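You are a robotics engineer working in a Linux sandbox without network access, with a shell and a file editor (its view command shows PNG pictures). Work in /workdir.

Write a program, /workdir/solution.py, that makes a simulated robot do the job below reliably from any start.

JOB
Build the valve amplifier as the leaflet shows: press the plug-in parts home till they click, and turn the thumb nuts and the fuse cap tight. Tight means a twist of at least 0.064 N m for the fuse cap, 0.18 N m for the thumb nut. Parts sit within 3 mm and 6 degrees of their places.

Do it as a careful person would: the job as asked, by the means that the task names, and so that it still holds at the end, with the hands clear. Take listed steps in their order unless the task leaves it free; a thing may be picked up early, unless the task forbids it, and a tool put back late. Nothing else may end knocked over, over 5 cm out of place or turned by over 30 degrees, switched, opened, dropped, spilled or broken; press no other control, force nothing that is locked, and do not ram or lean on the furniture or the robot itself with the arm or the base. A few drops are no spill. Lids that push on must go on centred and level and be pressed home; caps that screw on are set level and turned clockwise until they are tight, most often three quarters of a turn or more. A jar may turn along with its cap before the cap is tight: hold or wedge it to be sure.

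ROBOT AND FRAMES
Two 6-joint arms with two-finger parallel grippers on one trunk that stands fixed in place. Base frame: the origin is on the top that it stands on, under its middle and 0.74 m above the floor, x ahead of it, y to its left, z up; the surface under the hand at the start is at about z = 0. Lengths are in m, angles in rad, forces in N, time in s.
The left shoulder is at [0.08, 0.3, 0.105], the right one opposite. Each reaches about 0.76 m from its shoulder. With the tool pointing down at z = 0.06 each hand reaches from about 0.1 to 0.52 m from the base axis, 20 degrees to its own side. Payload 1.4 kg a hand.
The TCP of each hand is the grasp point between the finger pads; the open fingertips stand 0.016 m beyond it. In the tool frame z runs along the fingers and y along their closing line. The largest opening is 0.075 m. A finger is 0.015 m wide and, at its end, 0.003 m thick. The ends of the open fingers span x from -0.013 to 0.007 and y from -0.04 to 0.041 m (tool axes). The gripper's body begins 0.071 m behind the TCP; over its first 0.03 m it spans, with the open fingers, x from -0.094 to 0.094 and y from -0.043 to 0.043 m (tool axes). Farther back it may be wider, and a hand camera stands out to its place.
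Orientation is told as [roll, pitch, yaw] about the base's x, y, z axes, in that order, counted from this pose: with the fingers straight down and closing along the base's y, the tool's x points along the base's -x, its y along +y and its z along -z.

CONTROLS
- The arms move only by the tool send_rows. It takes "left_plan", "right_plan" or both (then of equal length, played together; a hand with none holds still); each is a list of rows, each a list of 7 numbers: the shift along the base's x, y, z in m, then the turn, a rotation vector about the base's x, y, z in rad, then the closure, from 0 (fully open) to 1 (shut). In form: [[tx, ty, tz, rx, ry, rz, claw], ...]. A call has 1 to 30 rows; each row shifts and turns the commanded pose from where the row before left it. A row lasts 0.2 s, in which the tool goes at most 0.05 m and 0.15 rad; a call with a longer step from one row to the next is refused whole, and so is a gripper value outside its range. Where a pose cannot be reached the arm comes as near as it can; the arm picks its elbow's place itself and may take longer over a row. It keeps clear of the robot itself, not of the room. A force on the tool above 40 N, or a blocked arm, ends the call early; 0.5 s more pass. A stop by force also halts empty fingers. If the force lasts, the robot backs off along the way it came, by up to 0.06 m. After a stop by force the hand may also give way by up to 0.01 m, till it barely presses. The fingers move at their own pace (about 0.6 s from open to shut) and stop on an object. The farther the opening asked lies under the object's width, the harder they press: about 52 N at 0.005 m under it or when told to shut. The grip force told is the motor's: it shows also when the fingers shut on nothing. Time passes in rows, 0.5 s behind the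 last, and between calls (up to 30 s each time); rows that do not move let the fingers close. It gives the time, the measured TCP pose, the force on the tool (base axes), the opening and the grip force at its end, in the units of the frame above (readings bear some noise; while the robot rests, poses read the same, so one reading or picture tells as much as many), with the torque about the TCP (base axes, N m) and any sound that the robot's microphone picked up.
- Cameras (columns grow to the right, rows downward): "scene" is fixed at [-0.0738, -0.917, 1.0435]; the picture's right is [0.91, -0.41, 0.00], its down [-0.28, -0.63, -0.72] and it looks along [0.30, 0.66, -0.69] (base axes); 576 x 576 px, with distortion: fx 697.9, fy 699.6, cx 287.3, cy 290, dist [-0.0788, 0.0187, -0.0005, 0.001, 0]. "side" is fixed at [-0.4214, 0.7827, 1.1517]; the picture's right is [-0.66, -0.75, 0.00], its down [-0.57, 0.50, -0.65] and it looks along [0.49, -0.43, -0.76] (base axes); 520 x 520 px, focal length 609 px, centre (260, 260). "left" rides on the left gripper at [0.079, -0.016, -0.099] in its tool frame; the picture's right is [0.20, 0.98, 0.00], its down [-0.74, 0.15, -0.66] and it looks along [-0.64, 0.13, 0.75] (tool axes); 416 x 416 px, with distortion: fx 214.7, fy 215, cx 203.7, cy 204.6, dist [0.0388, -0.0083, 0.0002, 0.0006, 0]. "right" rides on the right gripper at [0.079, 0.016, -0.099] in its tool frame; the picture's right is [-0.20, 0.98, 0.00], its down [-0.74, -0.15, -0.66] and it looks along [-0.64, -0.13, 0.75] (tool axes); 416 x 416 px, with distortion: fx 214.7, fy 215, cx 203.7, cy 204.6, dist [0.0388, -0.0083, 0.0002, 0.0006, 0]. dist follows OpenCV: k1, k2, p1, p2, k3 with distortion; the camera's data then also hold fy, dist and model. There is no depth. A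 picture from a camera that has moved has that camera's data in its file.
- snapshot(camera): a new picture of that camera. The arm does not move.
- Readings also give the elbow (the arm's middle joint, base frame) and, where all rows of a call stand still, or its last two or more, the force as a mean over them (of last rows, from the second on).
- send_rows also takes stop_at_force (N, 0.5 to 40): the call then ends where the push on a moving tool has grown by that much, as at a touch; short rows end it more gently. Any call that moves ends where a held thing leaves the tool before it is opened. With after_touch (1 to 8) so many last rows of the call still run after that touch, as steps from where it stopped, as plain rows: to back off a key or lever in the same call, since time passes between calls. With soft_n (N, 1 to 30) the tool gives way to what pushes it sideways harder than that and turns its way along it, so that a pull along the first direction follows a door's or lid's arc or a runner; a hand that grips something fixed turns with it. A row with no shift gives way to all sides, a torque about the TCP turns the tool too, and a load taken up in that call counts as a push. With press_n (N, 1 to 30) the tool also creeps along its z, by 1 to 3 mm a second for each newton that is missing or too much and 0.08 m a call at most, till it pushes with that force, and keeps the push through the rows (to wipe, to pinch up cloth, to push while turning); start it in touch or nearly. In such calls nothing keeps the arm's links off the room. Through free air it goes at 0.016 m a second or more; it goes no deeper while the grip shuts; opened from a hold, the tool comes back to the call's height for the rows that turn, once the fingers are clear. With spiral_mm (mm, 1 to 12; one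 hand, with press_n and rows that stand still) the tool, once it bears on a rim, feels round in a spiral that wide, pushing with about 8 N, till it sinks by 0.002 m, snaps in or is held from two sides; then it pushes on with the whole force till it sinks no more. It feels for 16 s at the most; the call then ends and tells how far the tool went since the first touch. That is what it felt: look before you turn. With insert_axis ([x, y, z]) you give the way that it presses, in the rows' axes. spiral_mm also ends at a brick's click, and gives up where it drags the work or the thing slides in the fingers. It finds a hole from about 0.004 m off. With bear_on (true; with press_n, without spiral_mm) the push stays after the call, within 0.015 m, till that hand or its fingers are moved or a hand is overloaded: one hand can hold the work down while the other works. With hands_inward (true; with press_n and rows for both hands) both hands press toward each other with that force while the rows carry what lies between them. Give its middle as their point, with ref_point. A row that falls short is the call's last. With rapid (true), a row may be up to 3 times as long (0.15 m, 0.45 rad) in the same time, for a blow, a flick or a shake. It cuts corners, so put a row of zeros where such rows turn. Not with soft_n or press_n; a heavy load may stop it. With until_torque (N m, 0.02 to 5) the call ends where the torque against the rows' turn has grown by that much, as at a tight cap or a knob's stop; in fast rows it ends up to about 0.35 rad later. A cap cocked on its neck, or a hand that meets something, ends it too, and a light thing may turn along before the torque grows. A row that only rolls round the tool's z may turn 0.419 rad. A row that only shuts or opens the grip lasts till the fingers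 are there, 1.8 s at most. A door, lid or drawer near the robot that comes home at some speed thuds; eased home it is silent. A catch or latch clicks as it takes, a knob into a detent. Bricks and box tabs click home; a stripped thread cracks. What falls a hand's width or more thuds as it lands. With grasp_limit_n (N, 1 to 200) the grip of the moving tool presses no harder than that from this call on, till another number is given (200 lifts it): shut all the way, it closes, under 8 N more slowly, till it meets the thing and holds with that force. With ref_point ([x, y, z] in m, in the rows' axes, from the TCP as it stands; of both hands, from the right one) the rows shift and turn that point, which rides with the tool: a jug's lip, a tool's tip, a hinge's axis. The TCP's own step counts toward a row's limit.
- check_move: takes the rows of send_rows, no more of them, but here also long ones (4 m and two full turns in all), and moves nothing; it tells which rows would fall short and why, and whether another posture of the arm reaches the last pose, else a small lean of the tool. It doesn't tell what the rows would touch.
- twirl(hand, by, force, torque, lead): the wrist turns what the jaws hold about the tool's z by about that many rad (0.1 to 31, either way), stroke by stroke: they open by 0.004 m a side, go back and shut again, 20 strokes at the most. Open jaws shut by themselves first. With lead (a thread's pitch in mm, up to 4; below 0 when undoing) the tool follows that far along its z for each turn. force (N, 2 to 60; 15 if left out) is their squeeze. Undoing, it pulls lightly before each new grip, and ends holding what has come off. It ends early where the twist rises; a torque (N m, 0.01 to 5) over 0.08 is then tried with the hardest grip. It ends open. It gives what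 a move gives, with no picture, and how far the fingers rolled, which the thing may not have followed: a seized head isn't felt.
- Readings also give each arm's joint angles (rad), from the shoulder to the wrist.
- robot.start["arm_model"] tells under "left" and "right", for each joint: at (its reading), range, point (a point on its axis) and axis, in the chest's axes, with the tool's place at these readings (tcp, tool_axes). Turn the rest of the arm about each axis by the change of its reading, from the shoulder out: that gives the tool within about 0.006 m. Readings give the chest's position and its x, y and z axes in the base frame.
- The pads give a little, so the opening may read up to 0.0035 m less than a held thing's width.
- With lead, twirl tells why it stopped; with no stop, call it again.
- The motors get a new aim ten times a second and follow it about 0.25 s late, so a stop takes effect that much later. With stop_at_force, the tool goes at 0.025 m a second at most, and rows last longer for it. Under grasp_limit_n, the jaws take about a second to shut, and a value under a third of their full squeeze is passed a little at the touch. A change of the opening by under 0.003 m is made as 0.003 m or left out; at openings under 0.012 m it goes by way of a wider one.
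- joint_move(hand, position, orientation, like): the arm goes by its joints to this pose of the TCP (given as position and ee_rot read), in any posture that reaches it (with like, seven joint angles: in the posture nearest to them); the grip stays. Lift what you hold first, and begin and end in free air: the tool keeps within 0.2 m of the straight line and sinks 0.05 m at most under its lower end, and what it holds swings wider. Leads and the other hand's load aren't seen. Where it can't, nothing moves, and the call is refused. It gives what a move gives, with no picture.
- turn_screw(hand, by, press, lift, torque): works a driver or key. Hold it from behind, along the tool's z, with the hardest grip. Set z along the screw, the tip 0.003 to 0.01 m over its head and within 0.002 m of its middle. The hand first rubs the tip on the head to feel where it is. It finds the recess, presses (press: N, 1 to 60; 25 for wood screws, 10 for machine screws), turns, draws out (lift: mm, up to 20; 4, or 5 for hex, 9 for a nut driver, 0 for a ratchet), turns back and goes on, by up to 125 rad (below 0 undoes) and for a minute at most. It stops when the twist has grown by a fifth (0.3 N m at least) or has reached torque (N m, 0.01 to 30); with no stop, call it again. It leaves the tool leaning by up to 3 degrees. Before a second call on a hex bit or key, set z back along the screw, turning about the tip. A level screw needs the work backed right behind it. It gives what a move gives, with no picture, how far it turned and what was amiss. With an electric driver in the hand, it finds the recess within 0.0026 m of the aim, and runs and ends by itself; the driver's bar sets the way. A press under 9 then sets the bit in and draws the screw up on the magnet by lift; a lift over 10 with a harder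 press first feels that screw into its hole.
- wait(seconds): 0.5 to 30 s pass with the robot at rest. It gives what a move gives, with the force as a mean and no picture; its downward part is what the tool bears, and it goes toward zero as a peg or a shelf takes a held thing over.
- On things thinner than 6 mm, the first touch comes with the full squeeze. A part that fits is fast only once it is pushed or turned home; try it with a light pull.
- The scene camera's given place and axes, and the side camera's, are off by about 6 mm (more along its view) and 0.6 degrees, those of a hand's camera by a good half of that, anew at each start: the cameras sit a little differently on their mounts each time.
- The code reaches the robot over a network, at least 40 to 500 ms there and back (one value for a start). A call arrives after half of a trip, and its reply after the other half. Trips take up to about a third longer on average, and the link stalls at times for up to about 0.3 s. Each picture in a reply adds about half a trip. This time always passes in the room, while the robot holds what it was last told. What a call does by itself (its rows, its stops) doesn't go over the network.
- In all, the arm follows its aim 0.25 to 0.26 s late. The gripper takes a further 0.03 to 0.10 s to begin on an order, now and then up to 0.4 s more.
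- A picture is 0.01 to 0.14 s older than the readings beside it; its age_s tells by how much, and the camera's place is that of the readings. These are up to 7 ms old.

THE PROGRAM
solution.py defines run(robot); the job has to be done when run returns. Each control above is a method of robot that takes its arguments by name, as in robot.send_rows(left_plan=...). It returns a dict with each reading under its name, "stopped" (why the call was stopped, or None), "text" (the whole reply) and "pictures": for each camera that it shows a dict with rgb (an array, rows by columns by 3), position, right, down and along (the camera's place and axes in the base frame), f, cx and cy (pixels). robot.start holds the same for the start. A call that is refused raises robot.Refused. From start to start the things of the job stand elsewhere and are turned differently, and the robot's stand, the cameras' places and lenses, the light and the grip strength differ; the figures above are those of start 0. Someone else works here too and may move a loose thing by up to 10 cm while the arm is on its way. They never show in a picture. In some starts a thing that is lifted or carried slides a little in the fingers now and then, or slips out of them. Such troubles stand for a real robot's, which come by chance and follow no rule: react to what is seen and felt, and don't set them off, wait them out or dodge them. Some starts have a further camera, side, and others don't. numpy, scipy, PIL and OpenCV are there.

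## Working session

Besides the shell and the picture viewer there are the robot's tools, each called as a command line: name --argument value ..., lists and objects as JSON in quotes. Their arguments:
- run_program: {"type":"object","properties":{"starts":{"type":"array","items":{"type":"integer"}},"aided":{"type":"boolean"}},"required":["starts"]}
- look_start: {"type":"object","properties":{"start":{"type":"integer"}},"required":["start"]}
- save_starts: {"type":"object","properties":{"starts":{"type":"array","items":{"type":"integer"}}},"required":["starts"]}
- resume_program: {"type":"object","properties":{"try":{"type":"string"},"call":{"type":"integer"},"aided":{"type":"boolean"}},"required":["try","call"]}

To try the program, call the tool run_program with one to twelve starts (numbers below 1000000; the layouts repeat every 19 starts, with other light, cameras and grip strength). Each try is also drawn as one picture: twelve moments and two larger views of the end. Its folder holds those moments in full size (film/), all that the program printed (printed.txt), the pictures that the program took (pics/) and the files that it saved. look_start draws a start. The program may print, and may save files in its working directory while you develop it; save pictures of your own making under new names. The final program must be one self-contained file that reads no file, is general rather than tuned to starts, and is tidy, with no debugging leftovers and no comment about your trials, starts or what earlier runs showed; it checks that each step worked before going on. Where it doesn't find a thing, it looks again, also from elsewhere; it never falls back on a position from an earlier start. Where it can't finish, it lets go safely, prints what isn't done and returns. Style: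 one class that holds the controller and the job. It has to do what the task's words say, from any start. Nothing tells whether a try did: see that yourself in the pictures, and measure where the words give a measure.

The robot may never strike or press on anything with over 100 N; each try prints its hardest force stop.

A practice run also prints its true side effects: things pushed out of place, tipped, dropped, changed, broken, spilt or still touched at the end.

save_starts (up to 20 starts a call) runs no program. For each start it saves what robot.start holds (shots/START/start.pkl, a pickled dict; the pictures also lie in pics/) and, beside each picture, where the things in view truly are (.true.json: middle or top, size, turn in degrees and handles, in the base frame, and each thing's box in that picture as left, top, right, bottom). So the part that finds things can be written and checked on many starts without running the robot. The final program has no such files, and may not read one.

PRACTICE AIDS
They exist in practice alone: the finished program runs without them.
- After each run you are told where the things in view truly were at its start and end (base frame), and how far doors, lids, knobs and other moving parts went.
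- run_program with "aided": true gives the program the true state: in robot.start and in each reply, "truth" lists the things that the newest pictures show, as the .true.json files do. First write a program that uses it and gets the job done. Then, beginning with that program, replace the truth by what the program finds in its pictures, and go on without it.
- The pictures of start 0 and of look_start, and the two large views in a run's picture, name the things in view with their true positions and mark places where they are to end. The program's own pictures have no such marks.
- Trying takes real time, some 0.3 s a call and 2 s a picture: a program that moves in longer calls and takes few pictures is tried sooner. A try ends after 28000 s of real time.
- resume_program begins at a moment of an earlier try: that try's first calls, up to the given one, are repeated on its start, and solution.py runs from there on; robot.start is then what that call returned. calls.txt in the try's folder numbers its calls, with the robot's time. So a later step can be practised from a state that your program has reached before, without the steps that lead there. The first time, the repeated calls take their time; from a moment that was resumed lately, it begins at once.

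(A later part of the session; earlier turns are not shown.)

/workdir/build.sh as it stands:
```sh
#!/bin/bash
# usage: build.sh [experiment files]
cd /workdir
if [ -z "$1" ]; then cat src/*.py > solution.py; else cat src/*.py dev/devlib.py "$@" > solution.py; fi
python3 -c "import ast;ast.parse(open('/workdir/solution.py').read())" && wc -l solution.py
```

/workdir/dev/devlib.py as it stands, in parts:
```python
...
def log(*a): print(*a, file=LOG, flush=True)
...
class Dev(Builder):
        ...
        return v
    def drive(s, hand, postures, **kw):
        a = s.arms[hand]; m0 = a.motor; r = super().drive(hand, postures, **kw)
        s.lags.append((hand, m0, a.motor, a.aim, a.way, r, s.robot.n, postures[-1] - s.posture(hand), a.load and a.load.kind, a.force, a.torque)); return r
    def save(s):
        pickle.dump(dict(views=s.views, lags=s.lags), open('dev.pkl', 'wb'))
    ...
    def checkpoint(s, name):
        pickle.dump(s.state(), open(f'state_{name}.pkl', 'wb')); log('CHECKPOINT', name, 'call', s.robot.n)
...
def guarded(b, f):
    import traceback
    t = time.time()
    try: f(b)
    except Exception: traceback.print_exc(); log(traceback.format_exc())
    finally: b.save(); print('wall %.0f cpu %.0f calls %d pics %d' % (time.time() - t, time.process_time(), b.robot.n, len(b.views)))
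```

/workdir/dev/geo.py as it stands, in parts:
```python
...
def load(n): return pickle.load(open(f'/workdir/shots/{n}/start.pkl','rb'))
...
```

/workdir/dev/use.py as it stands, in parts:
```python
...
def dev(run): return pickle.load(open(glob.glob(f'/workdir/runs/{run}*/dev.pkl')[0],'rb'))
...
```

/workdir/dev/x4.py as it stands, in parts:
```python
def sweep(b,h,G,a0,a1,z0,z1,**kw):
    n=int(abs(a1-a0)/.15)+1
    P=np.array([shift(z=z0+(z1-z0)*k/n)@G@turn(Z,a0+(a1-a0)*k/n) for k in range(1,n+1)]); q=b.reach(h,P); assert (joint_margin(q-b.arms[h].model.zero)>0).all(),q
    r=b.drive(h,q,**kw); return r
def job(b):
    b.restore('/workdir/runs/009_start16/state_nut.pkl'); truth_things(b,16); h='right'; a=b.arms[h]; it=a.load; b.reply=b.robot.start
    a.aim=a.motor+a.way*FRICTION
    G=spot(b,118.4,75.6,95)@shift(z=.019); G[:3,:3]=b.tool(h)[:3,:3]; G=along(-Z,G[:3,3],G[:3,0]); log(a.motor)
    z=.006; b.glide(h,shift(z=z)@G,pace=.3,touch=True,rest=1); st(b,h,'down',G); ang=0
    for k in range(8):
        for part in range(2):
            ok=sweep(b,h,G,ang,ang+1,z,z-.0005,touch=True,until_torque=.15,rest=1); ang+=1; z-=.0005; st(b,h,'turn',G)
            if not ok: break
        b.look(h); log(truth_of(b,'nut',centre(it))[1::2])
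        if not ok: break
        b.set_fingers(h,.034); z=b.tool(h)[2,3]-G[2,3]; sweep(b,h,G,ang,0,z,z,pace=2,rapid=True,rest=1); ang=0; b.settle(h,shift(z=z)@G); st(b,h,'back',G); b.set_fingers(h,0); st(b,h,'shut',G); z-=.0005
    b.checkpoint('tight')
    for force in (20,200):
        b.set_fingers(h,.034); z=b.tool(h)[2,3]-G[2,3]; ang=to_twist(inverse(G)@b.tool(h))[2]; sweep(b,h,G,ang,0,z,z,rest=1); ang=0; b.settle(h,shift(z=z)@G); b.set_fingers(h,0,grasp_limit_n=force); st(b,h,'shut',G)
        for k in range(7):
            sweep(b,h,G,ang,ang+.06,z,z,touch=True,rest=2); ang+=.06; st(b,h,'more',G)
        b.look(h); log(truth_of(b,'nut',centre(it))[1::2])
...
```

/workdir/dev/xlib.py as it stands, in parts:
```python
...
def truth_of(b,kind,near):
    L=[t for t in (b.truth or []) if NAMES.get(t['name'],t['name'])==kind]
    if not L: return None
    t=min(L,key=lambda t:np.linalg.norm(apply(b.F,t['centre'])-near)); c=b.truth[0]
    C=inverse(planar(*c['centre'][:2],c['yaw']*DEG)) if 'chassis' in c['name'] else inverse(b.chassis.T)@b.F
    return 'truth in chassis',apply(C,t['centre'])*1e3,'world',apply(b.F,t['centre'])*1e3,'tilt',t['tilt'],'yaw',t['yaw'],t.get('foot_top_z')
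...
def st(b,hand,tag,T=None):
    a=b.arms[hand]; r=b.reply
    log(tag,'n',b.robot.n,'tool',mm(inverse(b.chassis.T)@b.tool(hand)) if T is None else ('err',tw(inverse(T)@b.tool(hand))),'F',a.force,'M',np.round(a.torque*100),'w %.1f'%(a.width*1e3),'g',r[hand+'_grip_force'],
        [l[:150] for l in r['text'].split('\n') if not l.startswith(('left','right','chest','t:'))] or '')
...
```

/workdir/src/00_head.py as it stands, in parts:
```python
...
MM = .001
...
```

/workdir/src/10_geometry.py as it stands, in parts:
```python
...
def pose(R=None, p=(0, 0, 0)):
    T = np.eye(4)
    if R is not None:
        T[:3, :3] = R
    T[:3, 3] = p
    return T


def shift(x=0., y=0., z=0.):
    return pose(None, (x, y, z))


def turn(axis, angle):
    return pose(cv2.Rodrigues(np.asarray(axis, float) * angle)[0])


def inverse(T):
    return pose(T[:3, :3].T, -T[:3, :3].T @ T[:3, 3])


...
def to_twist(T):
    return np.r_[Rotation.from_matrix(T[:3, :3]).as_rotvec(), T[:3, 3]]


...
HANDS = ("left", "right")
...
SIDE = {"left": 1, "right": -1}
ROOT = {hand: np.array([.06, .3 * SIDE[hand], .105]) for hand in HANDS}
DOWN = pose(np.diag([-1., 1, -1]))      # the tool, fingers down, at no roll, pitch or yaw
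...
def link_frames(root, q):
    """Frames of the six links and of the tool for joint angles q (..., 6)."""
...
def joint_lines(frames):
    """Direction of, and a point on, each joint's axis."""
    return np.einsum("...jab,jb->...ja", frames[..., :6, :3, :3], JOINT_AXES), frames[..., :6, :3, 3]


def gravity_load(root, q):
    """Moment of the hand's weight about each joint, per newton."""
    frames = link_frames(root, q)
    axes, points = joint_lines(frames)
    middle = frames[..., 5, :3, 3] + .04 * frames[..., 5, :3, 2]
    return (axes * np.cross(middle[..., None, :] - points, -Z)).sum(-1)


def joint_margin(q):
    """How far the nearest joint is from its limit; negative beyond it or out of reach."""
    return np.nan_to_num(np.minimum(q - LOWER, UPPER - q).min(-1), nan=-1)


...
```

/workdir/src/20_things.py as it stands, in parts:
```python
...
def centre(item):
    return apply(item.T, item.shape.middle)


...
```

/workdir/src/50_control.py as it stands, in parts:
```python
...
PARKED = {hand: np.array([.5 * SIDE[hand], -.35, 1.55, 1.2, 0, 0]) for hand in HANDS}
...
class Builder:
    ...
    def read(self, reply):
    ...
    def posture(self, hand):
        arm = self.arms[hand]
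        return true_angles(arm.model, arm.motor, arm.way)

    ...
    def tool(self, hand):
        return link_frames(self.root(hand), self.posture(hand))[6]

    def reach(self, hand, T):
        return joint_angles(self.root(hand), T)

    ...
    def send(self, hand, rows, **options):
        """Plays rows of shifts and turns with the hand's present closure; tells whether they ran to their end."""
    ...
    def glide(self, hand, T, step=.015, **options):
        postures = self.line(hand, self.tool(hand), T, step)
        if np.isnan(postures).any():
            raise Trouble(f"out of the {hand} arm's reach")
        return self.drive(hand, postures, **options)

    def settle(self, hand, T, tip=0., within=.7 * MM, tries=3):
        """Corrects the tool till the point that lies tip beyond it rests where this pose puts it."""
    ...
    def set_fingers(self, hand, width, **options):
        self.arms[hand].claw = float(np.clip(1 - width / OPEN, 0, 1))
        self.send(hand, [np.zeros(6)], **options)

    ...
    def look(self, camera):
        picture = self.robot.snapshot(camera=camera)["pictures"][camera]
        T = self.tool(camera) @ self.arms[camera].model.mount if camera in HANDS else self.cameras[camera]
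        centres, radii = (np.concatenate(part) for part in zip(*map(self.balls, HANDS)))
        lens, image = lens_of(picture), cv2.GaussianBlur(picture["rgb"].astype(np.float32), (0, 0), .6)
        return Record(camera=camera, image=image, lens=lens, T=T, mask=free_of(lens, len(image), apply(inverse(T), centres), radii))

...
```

```bash
cd /workdir; cat > lg.sh <<'E'
#!/bin/bash
cut -c1-${2:-330} /workdir/runs/$1*/log.txt | sed "s/array//g; s/  */ /g; s/[][(),']//g; s/tool err//; s/truth in chassis/TR/"
E
chmod +x lg.sh; ./lg.sh 010
```

```text
 0.4 0.4 1.3 1.4 -0. -1.2
down n 1  -0.2 0.3 0.3 1.2 1.9 -8.7 F  4.2 3.8 10.  M  5. 11. 9. w 24.7 g 16.3 
turn n 2   0.3 0.2 57.  2.3 2.6 -9.1 F -2.7 -0.2 5.7 M  7. 9. 10. w 24.7 g 16.2 
turn n 3   -0.3 0.6 114.1 0.9 4.3 -8.2 F  4.4 0.7 11.3 M  0. -8. 2. w 24.7 g 16.5 
117. 68. 113.  385.  -188.3 113.  1 -99.0
back n 9   0.  -0.6 -0.4 -0.  1.9 -9.3 F 6.2 3.2 1.3 M -1. 7. 1. w 33.8 g 0.0 
shut n 10   0.5 -0.7 -0.8 -0.9 0.2 -9.2 F -1.6 -1.3 -2.9 M  0. -2. -1. w 0.0 g 38.0 
turn n 11   0.  0.9 57.6 3.4 0.  -10.1 F -8.1 -2. -3.3 M 2. 0. 6. w 0.0 g 38.1 
turn n 12   0.3 1.1 114.7 4.9 -0.7 -7.7 F 5.8 1.6 1.4 M  2. -2. 5. w 0.0 g 37.5 
141. 73. 101.  390.  -212.3 101.  0 -104.0
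back n 17  -0.8 -0.7 0.5 0.4 -0.2 -8.2 F -7.5 -3. -2.6 M -7. -5. -2. w 34.1 g 0.0 
shut n 18  -0.8 -0.8 0.4 0.9 -0.2 -7.6 F 5.8 4.7 3.3 M -8. 5. -1. w 5.3 g 22.9 
turn n 19   0.3 0.8 57.3 1.2 0.9 -7.5 F -7.3 -2.4 0.1 M  5. -4. 7. w 5.3 g 22.6 
turn n 20   -0.4 0.4 114.5 0.2 0.5 -6.7 F 3.7 2.1 3.9 M -1. -4. 12. w 5.3 g 22.9 
230. 49. 7.  365.8 -301.2 7.  0 -91.0
back n 26   0.9 0.3 -0.2 0.7 -0.4 -7.3 F -3.8 -1.4 -0.3 M -1. 2. -6. w 34.3 g 0.1 
shut n 27   0.5 0.4 -0.3 1.1 -0.2 -6.1 F -2.6 0. -0.4 M -3. -3. 3. w 5.5 g 22.9 
turn n 28  -0.1 -0.8 57.  0.  1.5 -5.7 F -6. -3.7 -0.6 M  3. -7. 10. w 5.3 g 22.8 
turn n 29   -0.6 -1.6 114.2 -1.2 2.7 -5.5 F 6.4 1.5 6.  M -2. -3. 8. w 5.5 g 22.5 
230. 49. 7.  365.8 -301.2 7.  0 -91.0
back n 35  -0.2 -0.8 0.4 0.8 -0.4 -5.6 F 5.1 2.6 0.6 M -3. 1. -4. w 34.3 g 0.0 
shut n 36  -0.  -0.8 0.4 0.7 -0.5 -5.4 F 5.5 3.1 1.9 M -10. 7. 0. w 5.3 g 22.4 
turn n 37  -0.4 0.5 57.7 1.4 1.3 -6.  F -0.9 0.6 -0.4 M  2. 0. 14. w 5.3 g 22.1 
turn n 38   -0.7 0.3 114.5 0.3 1.4 -5.5 F 7.1 3.1 3.7 M -1. 7. 8. w 5.3 g 22.2 
230. 49. 7.  365.8 -301.2 7.  0 -91.0
back n 44  -0.2 -0.3 0.2 0.6 -0.8 -4.8 F -2.8 -1.6 -1.2 M  7. 4. -3. w 34.3 g 0.0 
shut n 45  -0.2 -0.3 0.3 1.9 -0.6 -5.4 F -7.1 -3.6 -0.1 M  7. -9. 2. w 5.3 g 22.2 
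turn n 46  -1.  1.1 57.6 2.9 2.6 -5.9 F -8.6 -1.4 0.5 M  8. -6. 12. w 5.3 g 22.3 
turn n 47   -2.1 0.6 114.8 0.2 2.6 -5.7 F 7. 3.5 2.  M  5. 8. 11. w 5.3 g 22.3 
230. 49. 7.  365.8 -301.2 7.  0 -91.0
back n 53   0.4 -0.7 -0.2 -0.5 0.8 -4.2 F 6.4 2.7 1.6 M -1. 4. -3. w 34.3 g 0.1 
shut n 54   0.2 -0.8 -0.3 -0.7 -0.4 -4.3 F -8.1 -4.2 -1.1 M -6. -8. 2. w 5.5 g 22.3 
turn n 55  -0.5 0.2 57.4 1.5 0.9 -4.3 F 1.2 1.2 1.1 M 0. 8. 7. w 5.5 g 21.8 
turn n 56   -0.8 0.4 114.6 0.3 1.5 -3.9 F 7.1 3.9 2.9 M -1. 3. 10. w 5.5 g 21.7 
230. 49. 7.  365.8 -301.2 7.  0 -91.0
back n 60  -0.3 -0.3 0.3 0.1 -0.5 -3.9 F -1. 0.6 -0.6 M  1. 7. -5. w 34.3 g 0.0 
shut n 61  -0.2 -0.4 0.2 -0.3 -0.5 -3.9 F 6.9 3.8 3.  M -8. 6. -6. w 5.5 g 21.9 
turn n 62  -0.5 0.7 57.3 1.5 1.  -4.3 F -9. -1.8 0.3 M 7. 0. 7. w 5.5 g 22.5 
turn n 63   -1.3 0.9 114.5 0.7 0.8 -3.9 F 7.5 4.2 2.9 M -5. 2. 7. w 5.5 g 21.9 
230. 49. 7.  365.8 -301.2 7.  0 -91.0
back n 69  -0.1 -0.5 0.2 0.8 1.9 -2.3 F 5.4 3.5 1.5 M -6. 1. -3. w 34.3 g 0.0 
shut n 70   0.2 -0.8 0.  0.9 0.1 -2.1 F -7.2 -2.8 -1.2 M -6. -8. 0. w 5.5 g 22.6 
CHECKPOINT tight call 70
shut n 75  -0.4 0.9 -0.5 0.7 -0.3 -2.4 F 1.5 0.7 0.5 M -3. -3. -2. w 5.5 g 21.6 
more n 76  -0.1 0.1 4.  -0.7 -0.1 -2.3 F -8.3 -3.8 0.7 M  1. -4. 10. w 5.5 g 22.7 
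more n 77  -0.5 -0.1 7.3 -0.4 0.1 -2.5 F -6.8 -3.2 0.4 M -6. -1. 7. w 5.5 g 22.4 
more n 78  -0.4 -0.1 10.8 -1.2 -0.  -2.6 F -7.7 -2.7 -0.4 M  4. -8. 5. w 5.3 g 22.0 
more n 79  -0.3 -0.2 14.1 -1.3 0.4 -2.9 F -5.4 -2.5 0.4 M -1. -4. 7. w 5.3 g 22.0 
more n 80  -0.2 -0.3 17.3 -1.1 0.1 -2.6 F -6.5 -3.4 -0.4 M -5. 5. 9. w 5.3 g 22.4 
more n 81  -0.2 -0.3 20.7 -0.9 -0.1 -2.5 F -0.9 -0.6 0.3 M  3. 4. 13. w 5.5 g 21.7 
more n 82   0.1 -0.4 24.1 -0.6 -0.3 -2.6 F -7.5 -3.8 0.  M -3. 7. 9. w 5.5 g 21.6 
230. 49. 7.  365.8 -301.2 7.  0 -91.0
shut n 89   0.  -0.6 0.6 1.6 -0.4 -2.6 F -3.8 -1.7 -0.6 M  4. -6. 1. w 5.3 g 53.9 
more n 90   0.3 0.6 3.1 0.7 0.7 -3.2 F -0.7 -1.2 -2.2 M  1. 11. 10. w 5.3 g 53.8 
more n 91  -0.  0.6 6.7 1.3 0.3 -3.1 F -7. -4.3 -5.3 M  2. -2. 12. w 5.3 g 54.0 
more n 92  -0.  0.9 10.3 1.3 0.2 -3.1 F -6.3 -3.2 -5.1 M 2. 6. 9. w 5.3 g 53.7 
more n 93  -0.1 0.7 13.5 1.3 0.3 -3.3 F -7.2 -3. -5.5 M -5. 1. 10. w 5.3 g 54.2 
more n 94  -0.2 0.9 16.6 1.5 0.4 -2.9 F -7.6 -3.1 -6.1 M  3. 2. 17. w 5.3 g 54.1 
more n 95  -0.2 0.9 20.3 1.3 0.2 -3.3 F -7.9 -2.4 -5.6 M -7. -2. 21. w 5.0 g 54.1 
more n 96  -0.3 0.8 23.6 1.1 0.7 -3.  F -7.3 -3.9 -6.4 M 10. 0. 18. w 5.3 g 53.6 
230. 49. 7.  365.8 -301.2 7.  0 -91.0
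```

```bash
cd /workdir; python3 - <<'E'
s=open('dev/devlib.py').read()
a=s.index("    def drive("); b=s.index("    def save(")
s=s[:a]+'''    def drive(s, hand, *legs, **kw):
        a = s.arms[hand]; m0, w0 = a.motor, a.way; r = super().drive(hand, *legs, **kw)
        s.lags.append(dict(hand=hand, m0=m0, w0=w0, m1=a.motor, w1=a.way, done=r, n=s.robot.n, err=legs[-1][-1] - s.posture(hand), load=a.load and a.load.kind, F=a.force, M=a.torque, kw=kw)); return r
'''+s[b:]
open('dev/devlib.py','w').write(s)
E
cat > dev/x5.py <<'E'
def job(b):
    rng=np.random.default_rng(1)
    for h in HANDS:
        b.drive(h,[PARKED[h]]); s=SIDE[h]
        for r,z in ((.2,.16),(.28,.15),(.35,.14),(.42,.14)):
            T0=pose(None,ROOT[h]*[1,1,0])@turn(Z,s*.9)@shift(r,0,z)@turn(Z,rng.uniform(-1.5,1.5))@turn(Y,-.1)@DOWN
            q=b.reach(h,T0)
            if joint_margin(q)<0: continue
            b.drive(h,[q],rest=1)
            for k in range(12):
                d=rng.normal(size=3)*[.008,.008,.008]; d[2]=-abs(d[2])*1.5 if k%2 else 0
                b.glide(h,shift(*d)@T0,rest=1)
        b.drive(h,[PARKED[h]])
def run(robot): guarded(Dev(robot), job)
E
./build.sh dev/xlib.py dev/x5.py
```

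```text
1039 solution.py
```

run_program --starts '[16,18]'

```text
start 16: the program ran to its end; ended at 102 s after 82 calls; force stops 0; side effects: none; picture: runs/011_start16/film.png
truly, at the start (base frame, m): amplifier chassis middle [0.32, -0.07, 0.055], turned -90.0 degrees; output transformer middle [0.49, -0.052, 0.021], turned 141.0 degrees; output transformer middle [0.357, -0.348, 0.021], turned -149.0 degrees; valve guard middle [0.299, -0.487, 0.017], turned -2.0 degrees; rectifier valve middle [0.563, 0.187, 0.015], turned 36.0 degrees; fuse cap middle [0.473, -0.336, 0.012], turned -5.0 degrees; input valve middle [0.286, 0.122, 0.011], turned -26.0 degrees; output valve middle [0.506, 0.06, 0.011], turned -174.0 degrees; screening can middle [0.085, 0.066, 0.013], turned 81.0 degrees; capacitor middle [0.547, 0.323, 0.018], turned 151.0 degrees; fluted knob middle [0.46, -0.554, 0.01], turned 18.0 degrees; thumb nut middle [0.436, -0.41, 0.007], turned -96.0 degrees; thumb nut middle [0.529, -0.34, 0.007], turned 152.0 degrees; input valve middle [0.443, 0.329, 0.011], turned 43.0 degrees; output valve middle [0.163, 0.283, 0.011], turned 133.0 degrees; screening can middle [0.255, 0.249, 0.013], turned -44.0 degrees
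truly, at the end (base frame, m): amplifier chassis middle [0.32, -0.07, 0.055], turned -90.0 degrees; output transformer middle [0.49, -0.052, 0.021], turned 141.0 degrees; output transformer middle [0.357, -0.348, 0.021], turned -149.0 degrees; valve guard middle [0.299, -0.487, 0.017], turned -2.0 degrees; rectifier valve middle [0.563, 0.187, 0.015], turned 36.0 degrees; fuse cap middle [0.473, -0.336, 0.012], turned -5.0 degrees; input valve middle [0.286, 0.122, 0.011], turned -26.0 degrees; output valve middle [0.506, 0.06, 0.011], turned -174.0 degrees; screening can middle [0.085, 0.066, 0.013], turned 81.0 degrees; capacitor middle [0.547, 0.323, 0.018], turned 151.0 degrees; fluted knob middle [0.46, -0.554, 0.01], turned 18.0 degrees; thumb nut middle [0.436, -0.41, 0.007], turned -96.0 degrees; thumb nut middle [0.529, -0.34, 0.007], turned 152.0 degrees; input valve middle [0.443, 0.329, 0.011], turned 43.0 degrees; output valve middle [0.163, 0.283, 0.011], turned 133.0 degrees; screening can middle [0.255, 0.249, 0.013], turned -44.0 degrees
wall 62 cpu 1 calls 82 pics 0

start 18: the program ran to its end; ended at 100 s after 82 calls; force stops 0; side effects: none; picture: runs/011_start18/film.png
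truly, at the start (base frame, m): amplifier chassis middle [0.311, 0.03, 0.055], turned -89.0 degrees; ceramic fuse middle [0.32, 0.28, 0.024], turned -90.0 degrees; output transformer middle [0.273, -0.291, 0.021], turned 126.0 degrees; output transformer middle [0.576, -0.305, 0.021], turned 153.0 degrees; valve guard middle [0.342, -0.403, 0.017], turned 0.0 degrees; rectifier valve middle [0.519, 0.06, 0.015], turned 89.0 degrees; fuse cap middle [0.453, -0.174, 0.012], turned -170.0 degrees; input valve middle [0.243, 0.27, 0.011], turned -17.0 degrees; output valve middle [0.438, 0.511, 0.011], turned 16.0 degrees; screening can middle [0.143, 0.479, 0.013], turned -168.0 degrees; capacitor middle [0.157, 0.338, 0.018], turned 138.0 degrees; fluted knob middle [0.306, -0.497, 0.01], turned 60.0 degrees; thumb nut middle [0.489, -0.248, 0.007], turned 38.0 degrees; thumb nut middle [0.409, -0.19, 0.007], turned -79.0 degrees; input valve middle [0.225, 0.409, 0.011], turned 121.0 degrees; output valve middle [0.317, 0.533, 0.011], turned 134.0 degrees
truly, at the end (base frame, m): amplifier chassis middle [0.311, 0.03, 0.055], turned -89.0 degrees; ceramic fuse middle [0.32, 0.28, 0.024], turned -90.0 degrees; output transformer middle [0.273, -0.291, 0.021], turned 126.0 degrees; output transformer middle [0.576, -0.305, 0.021], turned 153.0 degrees; valve guard middle [0.342, -0.403, 0.017], turned 0.0 degrees; rectifier valve middle [0.519, 0.06, 0.015], turned 89.0 degrees; fuse cap middle [0.453, -0.174, 0.012], turned -170.0 degrees; input valve middle [0.243, 0.27, 0.011], turned -17.0 degrees; output valve middle [0.438, 0.511, 0.011], turned 16.0 degrees; screening can middle [0.143, 0.479, 0.013], turned -168.0 degrees; capacitor middle [0.157, 0.338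, 0.018], turned 138.0 degrees; fluted knob middle [0.306, -0.497, 0.01], turned 60.0 degrees; thumb nut middle [0.489, -0.248, 0.007], turned 38.0 degrees; thumb nut middle [0.409, -0.19, 0.007], turned -79.0 degrees; input valve middle [0.225, 0.409, 0.011], turned 121.0 degrees; output valve middle [0.317, 0.533, 0.011], turned 134.0 degrees
wall 61 cpu 1 calls 82 pics 0
```

```bash
cd /workdir/dev; cat > t4.py <<'E'
from use import *
for n in (16,18):
  D=dev(f'011_start{n}')
  for h in HANDS:
    L=[l for l in D['lags'] if l['hand']==h and abs(l['m1']-l['m0']).max()<.15]
    g=lambda k:np.array([l[k] for l in L]); err,w0,w1,m1,m0,F,M=g('err')*1e3,g('w0'),g('w1'),g('m1'),g('m0'),g('F'),g('M')
    f=link_frames(pose(None,ROOT[h]),m1); ax,pt=joint_lines(f); tau=(ax*(np.cross(f[:,6,None,:3,3]-pt,F[:,None])+M[:,None])).sum(2); G=gravity_load(pose(None,ROOT[h]),m1)
    print(n,h,len(L))
    for j in range(6):
        rev=(w0[:,j]!=w1[:,j]); e=err[:,j]*w1[:,j]; t=-tau[:,j]*w1[:,j]
        print('  j',j,'rev %.1f sd %.1f | same %.1f sd %.1f | tau %.2f sd %.2f'%(e[rev].mean(),e[rev].std(),e[~rev].mean(),e[~rev].std(),t.mean(),t.std()),'by reach',[round(x.mean(),1) for x in np.array_split(e[rev],4)] if j<4 else '',[round(x.mean(),2) for x in np.array_split(t,4)] if j<3 else '')
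    J=np.cross(ax,f[:,6,None,:3,3]-pt); print('  cart rms',np.sqrt((np.einsum('nj,njk->nk',err,J)**2).mean(0)))
E
python3 t4.py | sed 's/np.float64//g'
```

```text
16 left 36
  j 0 rev -0.3 sd 3.1 | same -1.8 sd 2.5 | tau 0.21 sd 0.19 by reach [(0.4), (-0.6), (-2.3), (1.4)] [(0.19), (0.24), (0.27), (0.13)]
  j 1 rev 2.3 sd 4.1 | same -1.2 sd 3.0 | tau 0.00 sd 0.54 by reach [(1.2), (3.4), (0.2), (4.7)] [(0.06), (-0.01), (-0.14), (0.1)]
  j 2 rev -0.9 sd 5.2 | same 0.6 sd 5.5 | tau 1.07 sd 0.86 by reach [(-1.0), (2.3), (-1.7), (-3.6)] [(1.08), (1.12), (1.38), (0.71)]
  j 3 rev -1.9 sd 4.9 | same -1.1 sd 2.8 | tau -0.12 sd 0.94 by reach [(-2.1), (-1.6), (-1.4), (-2.6)] 
  j 4 rev -6.2 sd 3.5 | same -7.1 sd 1.6 | tau -0.06 sd 0.15 by reach  
  j 5 rev 0.4 sd 3.8 | same -0.5 sd 3.3 | tau 0.07 sd 0.12 by reach  
  cart rms [0.9 0.8 0.8]
16 right 33
  j 0 rev -1.8 sd 2.6 | same -0.7 sd 2.1 | tau 0.18 sd 0.16 by reach [(-3.0), (-1.1), (-2.8), (-0.0)] [(0.13), (0.17), (0.25), (0.18)]
  j 1 rev 3.0 sd 3.9 | same -0.3 sd 3.6 | tau -0.29 sd 0.48 by reach [(0.1), (2.1), (5.8), (4.4)] [(-0.24), (-0.17), (-0.25), (-0.49)]
  j 2 rev 3.2 sd 3.9 | same 1.2 sd 3.7 | tau 1.30 sd 0.92 by reach [(1.6), (2.7), (3.2), (5.6)] [(1.2), (1.24), (1.48), (1.28)]
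  j 3 rev -4.6 sd 4.0 | same 0.3 sd 2.8 | tau -0.27 sd 1.06 by reach [(-4.6), (-3.8), (-6.2), (-3.5)] 
  j 4 rev -4.2 sd 3.3 | same -3.5 sd 2.8 | tau 0.02 sd 0.15 by reach  
  j 5 rev -4.3 sd 3.9 | same -1.2 sd 3.1 | tau 0.06 sd 0.17 by reach  
  cart rms [1.3 1.1 0.7]
18 left 35
  j 0 rev -2.2 sd 2.8 | same -0.3 sd 2.9 | tau 0.13 sd 0.17 by reach [(-2.6), (-0.4), (-1.3), (-4.7)] [(0.13), (0.18), (0.09), (0.12)]
  j 1 rev 0.2 sd 4.2 | same -0.3 sd 3.7 | tau 0.00 sd 0.63 by reach [(-3.9), (0.1), (1.2), (3.3)] [(0.12), (-0.15), (-0.27), (0.35)]
  j 2 rev -0.4 sd 4.5 | same 0.6 sd 6.3 | tau 1.18 sd 0.85 by reach [(1.1), (-1.3), (-0.2), (-1.5)] [(0.83), (1.28), (1.85), (0.73)]
  j 3 rev -5.0 sd 4.2 | same -1.9 sd 1.6 | tau -0.10 sd 0.97 by reach [(-3.7), (-5.5), (-6.6), (-4.2)] 
  j 4 rev -3.8 sd 2.6 | same -2.5 sd 1.6 | tau -0.04 sd 0.12 by reach  
  j 5 rev -2.0 sd 4.0 | same -0.8 sd 4.0 | tau 0.06 sd 0.12 by reach  
  cart rms [1.4 1.2 0.9]
18 right 33
  j 0 rev -1.9 sd 3.4 | same 0.6 sd 2.5 | tau 0.23 sd 0.14 by reach [(-3.2), (-0.6), (-0.9), (-2.8)] [(0.21), (0.22), (0.17), (0.31)]
  j 1 rev 1.2 sd 3.0 | same -0.7 sd 3.6 | tau -0.28 sd 0.50 by reach [(-0.5), (1.2), (1.1), (3.5)] [(-0.27), (-0.19), (-0.17), (-0.47)]
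  j 2 rev 0.5 sd 3.5 | same -0.2 sd 4.3 | tau 1.41 sd 0.84 by reach [(0.1), (-0.4), (2.5), (-0.5)] [(1.23), (1.27), (1.44), (1.74)]
  j 3 rev -1.0 sd 3.7 | same -2.9 sd 4.1 | tau -0.41 sd 1.07 by reach [(-2.7), (-0.8), (0.7), (-1.3)] 
  j 4 rev -5.5 sd 3.0 | same -5.6 sd 3.7 | tau 0.07 sd 0.20 by reach  
  j 5 rev -2.6 sd 4.0 | same -0.5 sd 4.3 | tau 0.07 sd 0.18 by reach  
  cart rms [0.9 1.2 0.8]
```

```bash
cd /workdir; sed -i 's/^FRICTION = .*/FRICTION = np.array([.8, 2.7, 2.3, 7, 7.5, 8.5]) * 1e-3      # how far each joint trails its command/' src/50_control.py
python3 - <<'E'
s=open('dev/x4.py').read()
s=s.replace("z=.006; b.glide(h,shift(z=z)@G,pace=.3,touch=True,rest=1); st(b,h,'down',G); ang=0","""b.settle(h,shift(0,.002,.013)@G); st(b,h,'over',G); b.look(h); log(truth_of(b,'nut',centre(it))[1::2])
    b.send(h,[np.zeros(6)]*3,press_n=8,spiral_mm=4,insert_axis=[0,0,-1]); st(b,h,'spiral',G); log(b.reply['t']-b.robot.start['t']); b.look(h); log(truth_of(b,'nut',centre(it))[1::2])
    z=b.tool(h)[2,3]-G[2,3]-.001; ang=0; a.aim=a.motor""")
s=s.replace("        b.look(h); log(truth_of(b,'nut',centre(it))[1::2])\n        if not ok: break","        b.look(h); log(truth_of(b,'nut',centre(it))[1::2])\n        if not ok or abs(a.width-.025)>.003: break")
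s=s.replace("    b.checkpoint('tight')","    if ok: return\n    b.checkpoint('tight')").replace("for part in range(2)","for part in range(1)").replace("ang,ang+1,z,z-.0005","ang,ang+2,z,z-.001").replace("ang+=1; z-=.0005","ang+=2; z-=.001").replace("st(b,h,'back',G); ","")
open('dev/x4.py','w').write(s)
s=open('dev/xlib.py').read()
s=s.replace("l[:150]","l[:250]")
open('dev/xlib.py','w').write(s)
E
./build.sh dev/xlib.py dev/x4.py
```

```text
1051 solution.py
```

resume_program --try "009_start16" --call 84 --aided true

```text
start 16: the program ran to its end; ended at 206 s after 34 calls; force stops 0; side effects: kit nut0 is still touched; kit coil1 is still touched; picture: runs/012_start16/film.png
truly, at the start (base frame, m): amplifier chassis middle [0.32, -0.07, 0.055], turned -90.0 degrees; output transformer middle [0.49, -0.052, 0.021], turned 141.0 degrees; output transformer middle [0.357, -0.348, 0.021], turned -149.0 degrees; valve guard middle [0.299, -0.487, 0.017], turned -2.0 degrees; rectifier valve middle [0.563, 0.187, 0.015], turned 36.0 degrees; fuse cap middle [0.473, -0.336, 0.012], turned -5.0 degrees; input valve middle [0.286, 0.122, 0.011], turned -26.0 degrees; output valve middle [0.506, 0.06, 0.011], turned -174.0 degrees; screening can middle [0.085, 0.066, 0.013], turned 81.0 degrees; capacitor middle [0.547, 0.323, 0.018], turned 151.0 degrees; fluted knob middle [0.46, -0.554, 0.01], turned 18.0 degrees; thumb nut middle [0.436, -0.41, 0.007], turned -96.0 degrees; thumb nut middle [0.529, -0.34, 0.007], turned 152.0 degrees; input valve middle [0.443, 0.329, 0.011], turned 43.0 degrees; output valve middle [0.163, 0.283, 0.011], turned 133.0 degrees; screening can middle [0.255, 0.249, 0.013], turned -44.0 degrees
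truly, at the end (base frame, m): amplifier chassis middle [0.32, -0.07, 0.055], turned -90.0 degrees; ceramic fuse middle [0.32, 0.18, 0.024], turned -90.0 degrees; output transformer middle [0.49, -0.052, 0.021], turned 141.0 degrees; output transformer middle [0.394, -0.188, 0.073], turned -122.0 degrees; valve guard middle [0.299, -0.487, 0.017], turned -2.0 degrees; rectifier valve middle [0.563, 0.187, 0.015], turned 36.0 degrees; fuse cap middle [0.473, -0.336, 0.012], turned -5.0 degrees; input valve middle [0.286, 0.122, 0.011], turned -26.0 degrees; output valve middle [0.506, 0.06, 0.011], turned -174.0 degrees; screening can middle [0.085, 0.066, 0.013], turned 81.0 degrees; capacitor middle [0.547, 0.323, 0.018], turned 151.0 degrees; fluted knob middle [0.46, -0.554, 0.01], turned 18.0 degrees; thumb nut middle [0.395, -0.188, 0.107], turned -126.0 degrees; thumb nut middle [0.529, -0.34, 0.007], turned 152.0 degrees; input valve middle [0.443, 0.329, 0.011], turned 43.0 degrees; output valve middle [0.163, 0.283, 0.011], turned 133.0 degrees
wall 92 cpu 0 calls 34 pics 5
```

```bash
cd /workdir; ./lg.sh 012 600
```

```text
 0.4 0.4 1.3 1.4 -0. -1.2
over n 3   0.1 -0.3 0.3 -1.6 0.3 -11.8 F 6.2 3.3 1.3 M -1. 0. -1. w 24.7 g 16.0 
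118. 74. 115.  391.  -189.3 115.  0 15.0
spiral n 5   2.  1.6 0.3 -3.7 0.6 0.7 F -3.9 -5.4 6.6 M  14. -10. 5. w 25.0 g 17.4 the right tool went since the first touch: -0.0001 -0.0002 -0.0025
21.299999999999983
118. 75. 107.  392.  -189.3 107.  0 14.0
turn n 7   3.6 -4.4 92.6 -1.4 -0.4 2.5 F -5.3 -2.7 -0.9 M -4. 10. -4. w 25.0 g 17.7 stopped in row 14 right hand: the torque grew by the amount asked; the commanded pose is now the measured one
118. 75. 107.  392.  -189.3 107.  0 -80.0
CHECKPOINT tight call 8
shut n 14  -0.3 0.4 0.3 1.6 0.2 1.7 F 5.6 2.7 5.4 M 4. 7. 3. w 25.0 g 15.9 
more n 15   0.2 0.4 3.5 0.8 -0.5 2.2 F 2.9 2.4 4.3 M  2. 15. 3. w 25.0 g 15.7 
more n 16  -0.2 0.5 7.  0.5 0.1 2.3 F -3.7 -2.2 0.2 M  3. -6. 8. w 25.0 g 15.7 
more n 17  -0.1 0.5 10.6 1.1 -0.  2.4 F -6.1 -2.4 0.1 M  -2. -18. 8. w 25.0 g 16.8 
more n 18  -0.  0.4 13.7 0.9 -0.1 1.9 F 4.2 3.9 4.1 M -5. 3. 5. w 25.0 g 16.9 
more n 19  -0.1 0.5 17.3 0.9 -0.1 1.8 F 5.3 2.8 3.9 M 0. 2. 3. w 25.0 g 15.7 
more n 20   0.  0.5 20.5 0.6 0.4 1.8 F 8. 2.9 5.  M  5. 23. 2. w 25.0 g 16.3 
more n 21   0.  0.5 24.  0.5 0.3 2.  F 7. 4. 4.6 M  6. 18. 2. w 25.0 g 15.7 
118. 75. 107.  392.  -189.3 107.  0 -103.0
shut n 26  -0.  0.7 -0.1 -0.2 -0.2 2.9 F -0.3 -0.2 -0.4 M  -1. -24. -5. w 24.5 g 53.9 
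more n 27   0.1 -0.  3.4 0.5 -0.3 2.5 F -4.3 -1.8 0.3 M -17. -2. 6. w 24.5 g 54.3 
more n 28   0.  -0.2 6.6 0.8 0.5 2.6 F -5.9 -3.3 0.7 M -22. 14. 8. w 24.5 g 53.6 
more n 29   0.1 -0.3 9.4 0.5 0.5 2.7 F -4.9 -2.9 1.1 M -9. 35. 9. w 24.5 g 54.3 
more n 30   0.1 -0.2 13.2 0.3 0.7 2.7 F -5.6 -3.5 -1.2 M -6. 25. 8. w 24.5 g 53.8 
more n 31   0.2 -0.2 16.6 -0.2 0.4 2.6 F -6.7 -3.3 -0.1 M 0. 6. 8. w 24.5 g 54.0 
more n 32   0.1 -0.3 20.1 0.  0.7 2.3 F -2.4 -1.9 -0.2 M -6. 4. 10. w 24.5 g 54.4 
more n 33   0.1 -0.3 23.5 0.  0.5 2.8 F -7.9 -4.1 -0.5 M -1. 5. 9. w 24.5 g 54.2 
118. 75. 107.  392.  -189.3 107.  0 -126.0
```

```bash
cd /workdir; python3 - <<'E'
s=open('dev/x4.py').read()
a=s.index("    b.settle(h,shift(0,.002"); b=s.index("def run(")
s=s[:a]+'''    b.set_fingers(h,0,grasp_limit_n=200); G=shift(.001,0,0)@G
    b.glide(h,shift(z=.012)@G,rest=1); b.settle(h,shift(z=.012)@G); st(b,h,'over',G); b.look(h); log(truth_of(b,'nut',centre(it))[1::2])
    for z in (8,5,3):
        b.glide(h,shift(z=z*MM)@G,pace=.3,touch=True,rest=1); st(b,h,f'down {z}',G)
    b.look(h); log(truth_of(b,'nut',centre(it))[1::2]); z=.003; ang=0
    for k in range(12):
        ok=sweep(b,h,G,0,2.4,z,z-.0005,touch=True,until_torque=.15,rest=1); st(b,h,'turn',G)
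        b.look(h); log(truth_of(b,'nut',centre(it))[1::2])
        if not ok or abs(a.width-.025)>.003: break
        b.set_fingers(h,.034); z=b.tool(h)[2,3]-G[2,3]; sweep(b,h,G,2.4,0,z,z,pace=2,rapid=True,rest=1); b.settle(h,shift(z=z)@G); b.set_fingers(h,0); z-=.001
    b.checkpoint('tight')
    b.set_fingers(h,.034); z=b.tool(h)[2,3]-G[2,3]; ang=to_twist(inverse(G)@b.tool(h))[2]; sweep(b,h,G,ang,0,z,z,rest=1); ang=0; b.settle(h,shift(z=z)@G); b.set_fingers(h,0); st(b,h,'shut',G)
    for k in range(10):
        sweep(b,h,G,ang,ang+.06,z,z,touch=True,rest=2); ang+=.06; st(b,h,'more',G)
    b.look(h); log(truth_of(b,'nut',centre(it))[1::2])
'''+s[b:]
open('dev/x4.py','w').write(s)
E
./build.sh dev/xlib.py dev/x4.py
```

```text
1049 solution.py
```

resume_program --try "009_start16" --call 84 --aided true

```text
start 16: the program ran to its end; ended at 190 s after 37 calls; force stops 0; side effects: kit nut0 is still touched; picture: runs/013_start16/film.png
truly, at the start (base frame, m): amplifier chassis middle [0.32, -0.07, 0.055], turned -90.0 degrees; output transformer middle [0.49, -0.052, 0.021], turned 141.0 degrees; output transformer middle [0.357, -0.348, 0.021], turned -149.0 degrees; valve guard middle [0.299, -0.487, 0.017], turned -2.0 degrees; rectifier valve middle [0.563, 0.187, 0.015], turned 36.0 degrees; fuse cap middle [0.473, -0.336, 0.012], turned -5.0 degrees; input valve middle [0.286, 0.122, 0.011], turned -26.0 degrees; output valve middle [0.506, 0.06, 0.011], turned -174.0 degrees; screening can middle [0.085, 0.066, 0.013], turned 81.0 degrees; capacitor middle [0.547, 0.323, 0.018], turned 151.0 degrees; fluted knob middle [0.46, -0.554, 0.01], turned 18.0 degrees; thumb nut middle [0.436, -0.41, 0.007], turned -96.0 degrees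; thumb nut middle [0.529, -0.34, 0.007], turned 152.0 degrees; input valve middle [0.443, 0.329, 0.011], turned 43.0 degrees; output valve middle [0.163, 0.283, 0.011], turned 133.0 degrees; screening can middle [0.255, 0.249, 0.013], turned -44.0 degrees
truly, at the end (base frame, m): amplifier chassis middle [0.32, -0.07, 0.055], turned -90.0 degrees; ceramic fuse middle [0.32, 0.18, 0.024], turned -90.0 degrees; output transformer middle [0.49, -0.052, 0.021], turned 141.0 degrees; output transformer middle [0.396, -0.189, 0.073], turned -120.0 degrees; valve guard middle [0.299, -0.487, 0.017], turned -2.0 degrees; rectifier valve middle [0.563, 0.187, 0.015], turned 36.0 degrees; fuse cap middle [0.473, -0.336, 0.012], turned -5.0 degrees; input valve middle [0.286, 0.122, 0.011], turned -26.0 degrees; output valve middle [0.506, 0.06, 0.011], turned -174.0 degrees; screening can middle [0.085, 0.066, 0.013], turned 81.0 degrees; capacitor middle [0.547, 0.323, 0.018], turned 151.0 degrees; fluted knob middle [0.46, -0.554, 0.01], turned 18.0 degrees; thumb nut middle [0.409, -0.171, 0.108], turned -122.0 degrees; thumb nut middle [0.529, -0.34, 0.007], turned 152.0 degrees; input valve middle [0.443, 0.329, 0.011], turned 43.0 degrees; output valve middle [0.163, 0.283, 0.011], turned 133.0 degrees
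wall 63 cpu 1 calls 37 pics 5
```

```bash
cd /workdir; ./lg.sh 013 200
```

```text
 0.4 0.4 1.3 1.4 -0. -1.2
over n 5   0.3 -0.5 -0.2 0.3 0.8 -12.6 F 6.7 3.9 2.3 M -5. 3. -1. w 24.5 g 53.8 
120. 75. 116.  392.  -191.3 116.  0 16.0
down 8 n 7   0.2 0.1 0.1 0.5 -0.5 -9.5 F -0.9 -0.6 0.6 M 3. 7. 6. w 24.5 g 53.8 
down 5 n 8   0.6 0.6 0.1 1.8 -0.9 -9.  F  3.3 1.4 10.3 M  7. 10. 6. w 24.5 g 53.6 
down 3 n 9   1.  0.6 0.1 2.2 -0.7 -8.5 F  3.4 3. 13.5 M  9. 17. 2. w 24.5 g 54.3 
121. 76. 113.  393.  -192.3 113.  1 16.0
turn n 11   -1.2 -0.1 137.5 0.5 1.1 -9.  F  5.4 0.7 10.9 M  4. -3. 8. w 24.5 g 53.4 
116. 73. 113.  390.1 -187.3 113.  1 -122.0
turn n 19   -2.9 -1.1 138.  -5.  -4.2 -10.5 F 7. 4.2 3.8 M  6. -1. 3. w 13.4 g 53.9 
111. 81. 107.  398.1 -182.3 107.  88 132.0
CHECKPOINT tight call 20
shut n 26   0.  0.6 -0.3 0.  1.  -8.6 F 6.4 2.4 2.1 M -1. 7. -5. w 9.1 g 54.2 
more n 27   -0.1 0.  3.6 0.7 0.9 -10.5 F -7. -3. -3.9 M -1. -2. 7. w 9.1 g 54.1 
more n 28  -0.4 0.2 6.8 1.1 1.4 -9.8 F 4. 2.2 2.8 M -6. -1. 3. w 9.1 g 53.6 
more n 29  -0.3 0.1 10.3 -0.2 1.8 -9.5 F -6.9 -2.9 -2.2 M -1. -6. 5. w 9.1 g 54.2 
more n 30  -0.5 0.2 13.8 0.1 1.  -9.7 F 5.1 2.7 0.8 M 1. 0. 6. w 9.1 g 54.7 
more n 31   -0.2 0.1 17.4 -0.1 1.7 -10.5 F -0.8 -0.3 -0.2 M -6. 0. 2. w 9.1 g 54.0 
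more n 32   -0.1 0.1 20.9 -0.  2.  -10.3 F -6.1 -2.9 -4.6 M -1. -5. 9. w 9.1 g 53.8 
more n 33  -0.3 0.1 24.  -0.2 1.9 -8.9 F 6. 2.9 2.1 M -1. 3. 6. w 9.1 g 53.9 
more n 34   -0.2 0.  27.8 -0.2 1.  -10.7 F -6.3 -2.2 -4.5 M -6. -8. 4. w 9.1 g 53.8 
more n 35   -0.2 0.  31.3 -0.1 2.  -10.1 F -7.3 -2.8 -4.  M -3. 5. 6. w 9.1 g 54.5 
more n 36  -0.2 0.1 34.4 -1.  0.4 -9.2 F 2.5 1.9 1.2 M -1. -4. 6. w 9.1 g 53.8 
101. 89. 108.  406.1 -172.3 108.  89 -122.0
```

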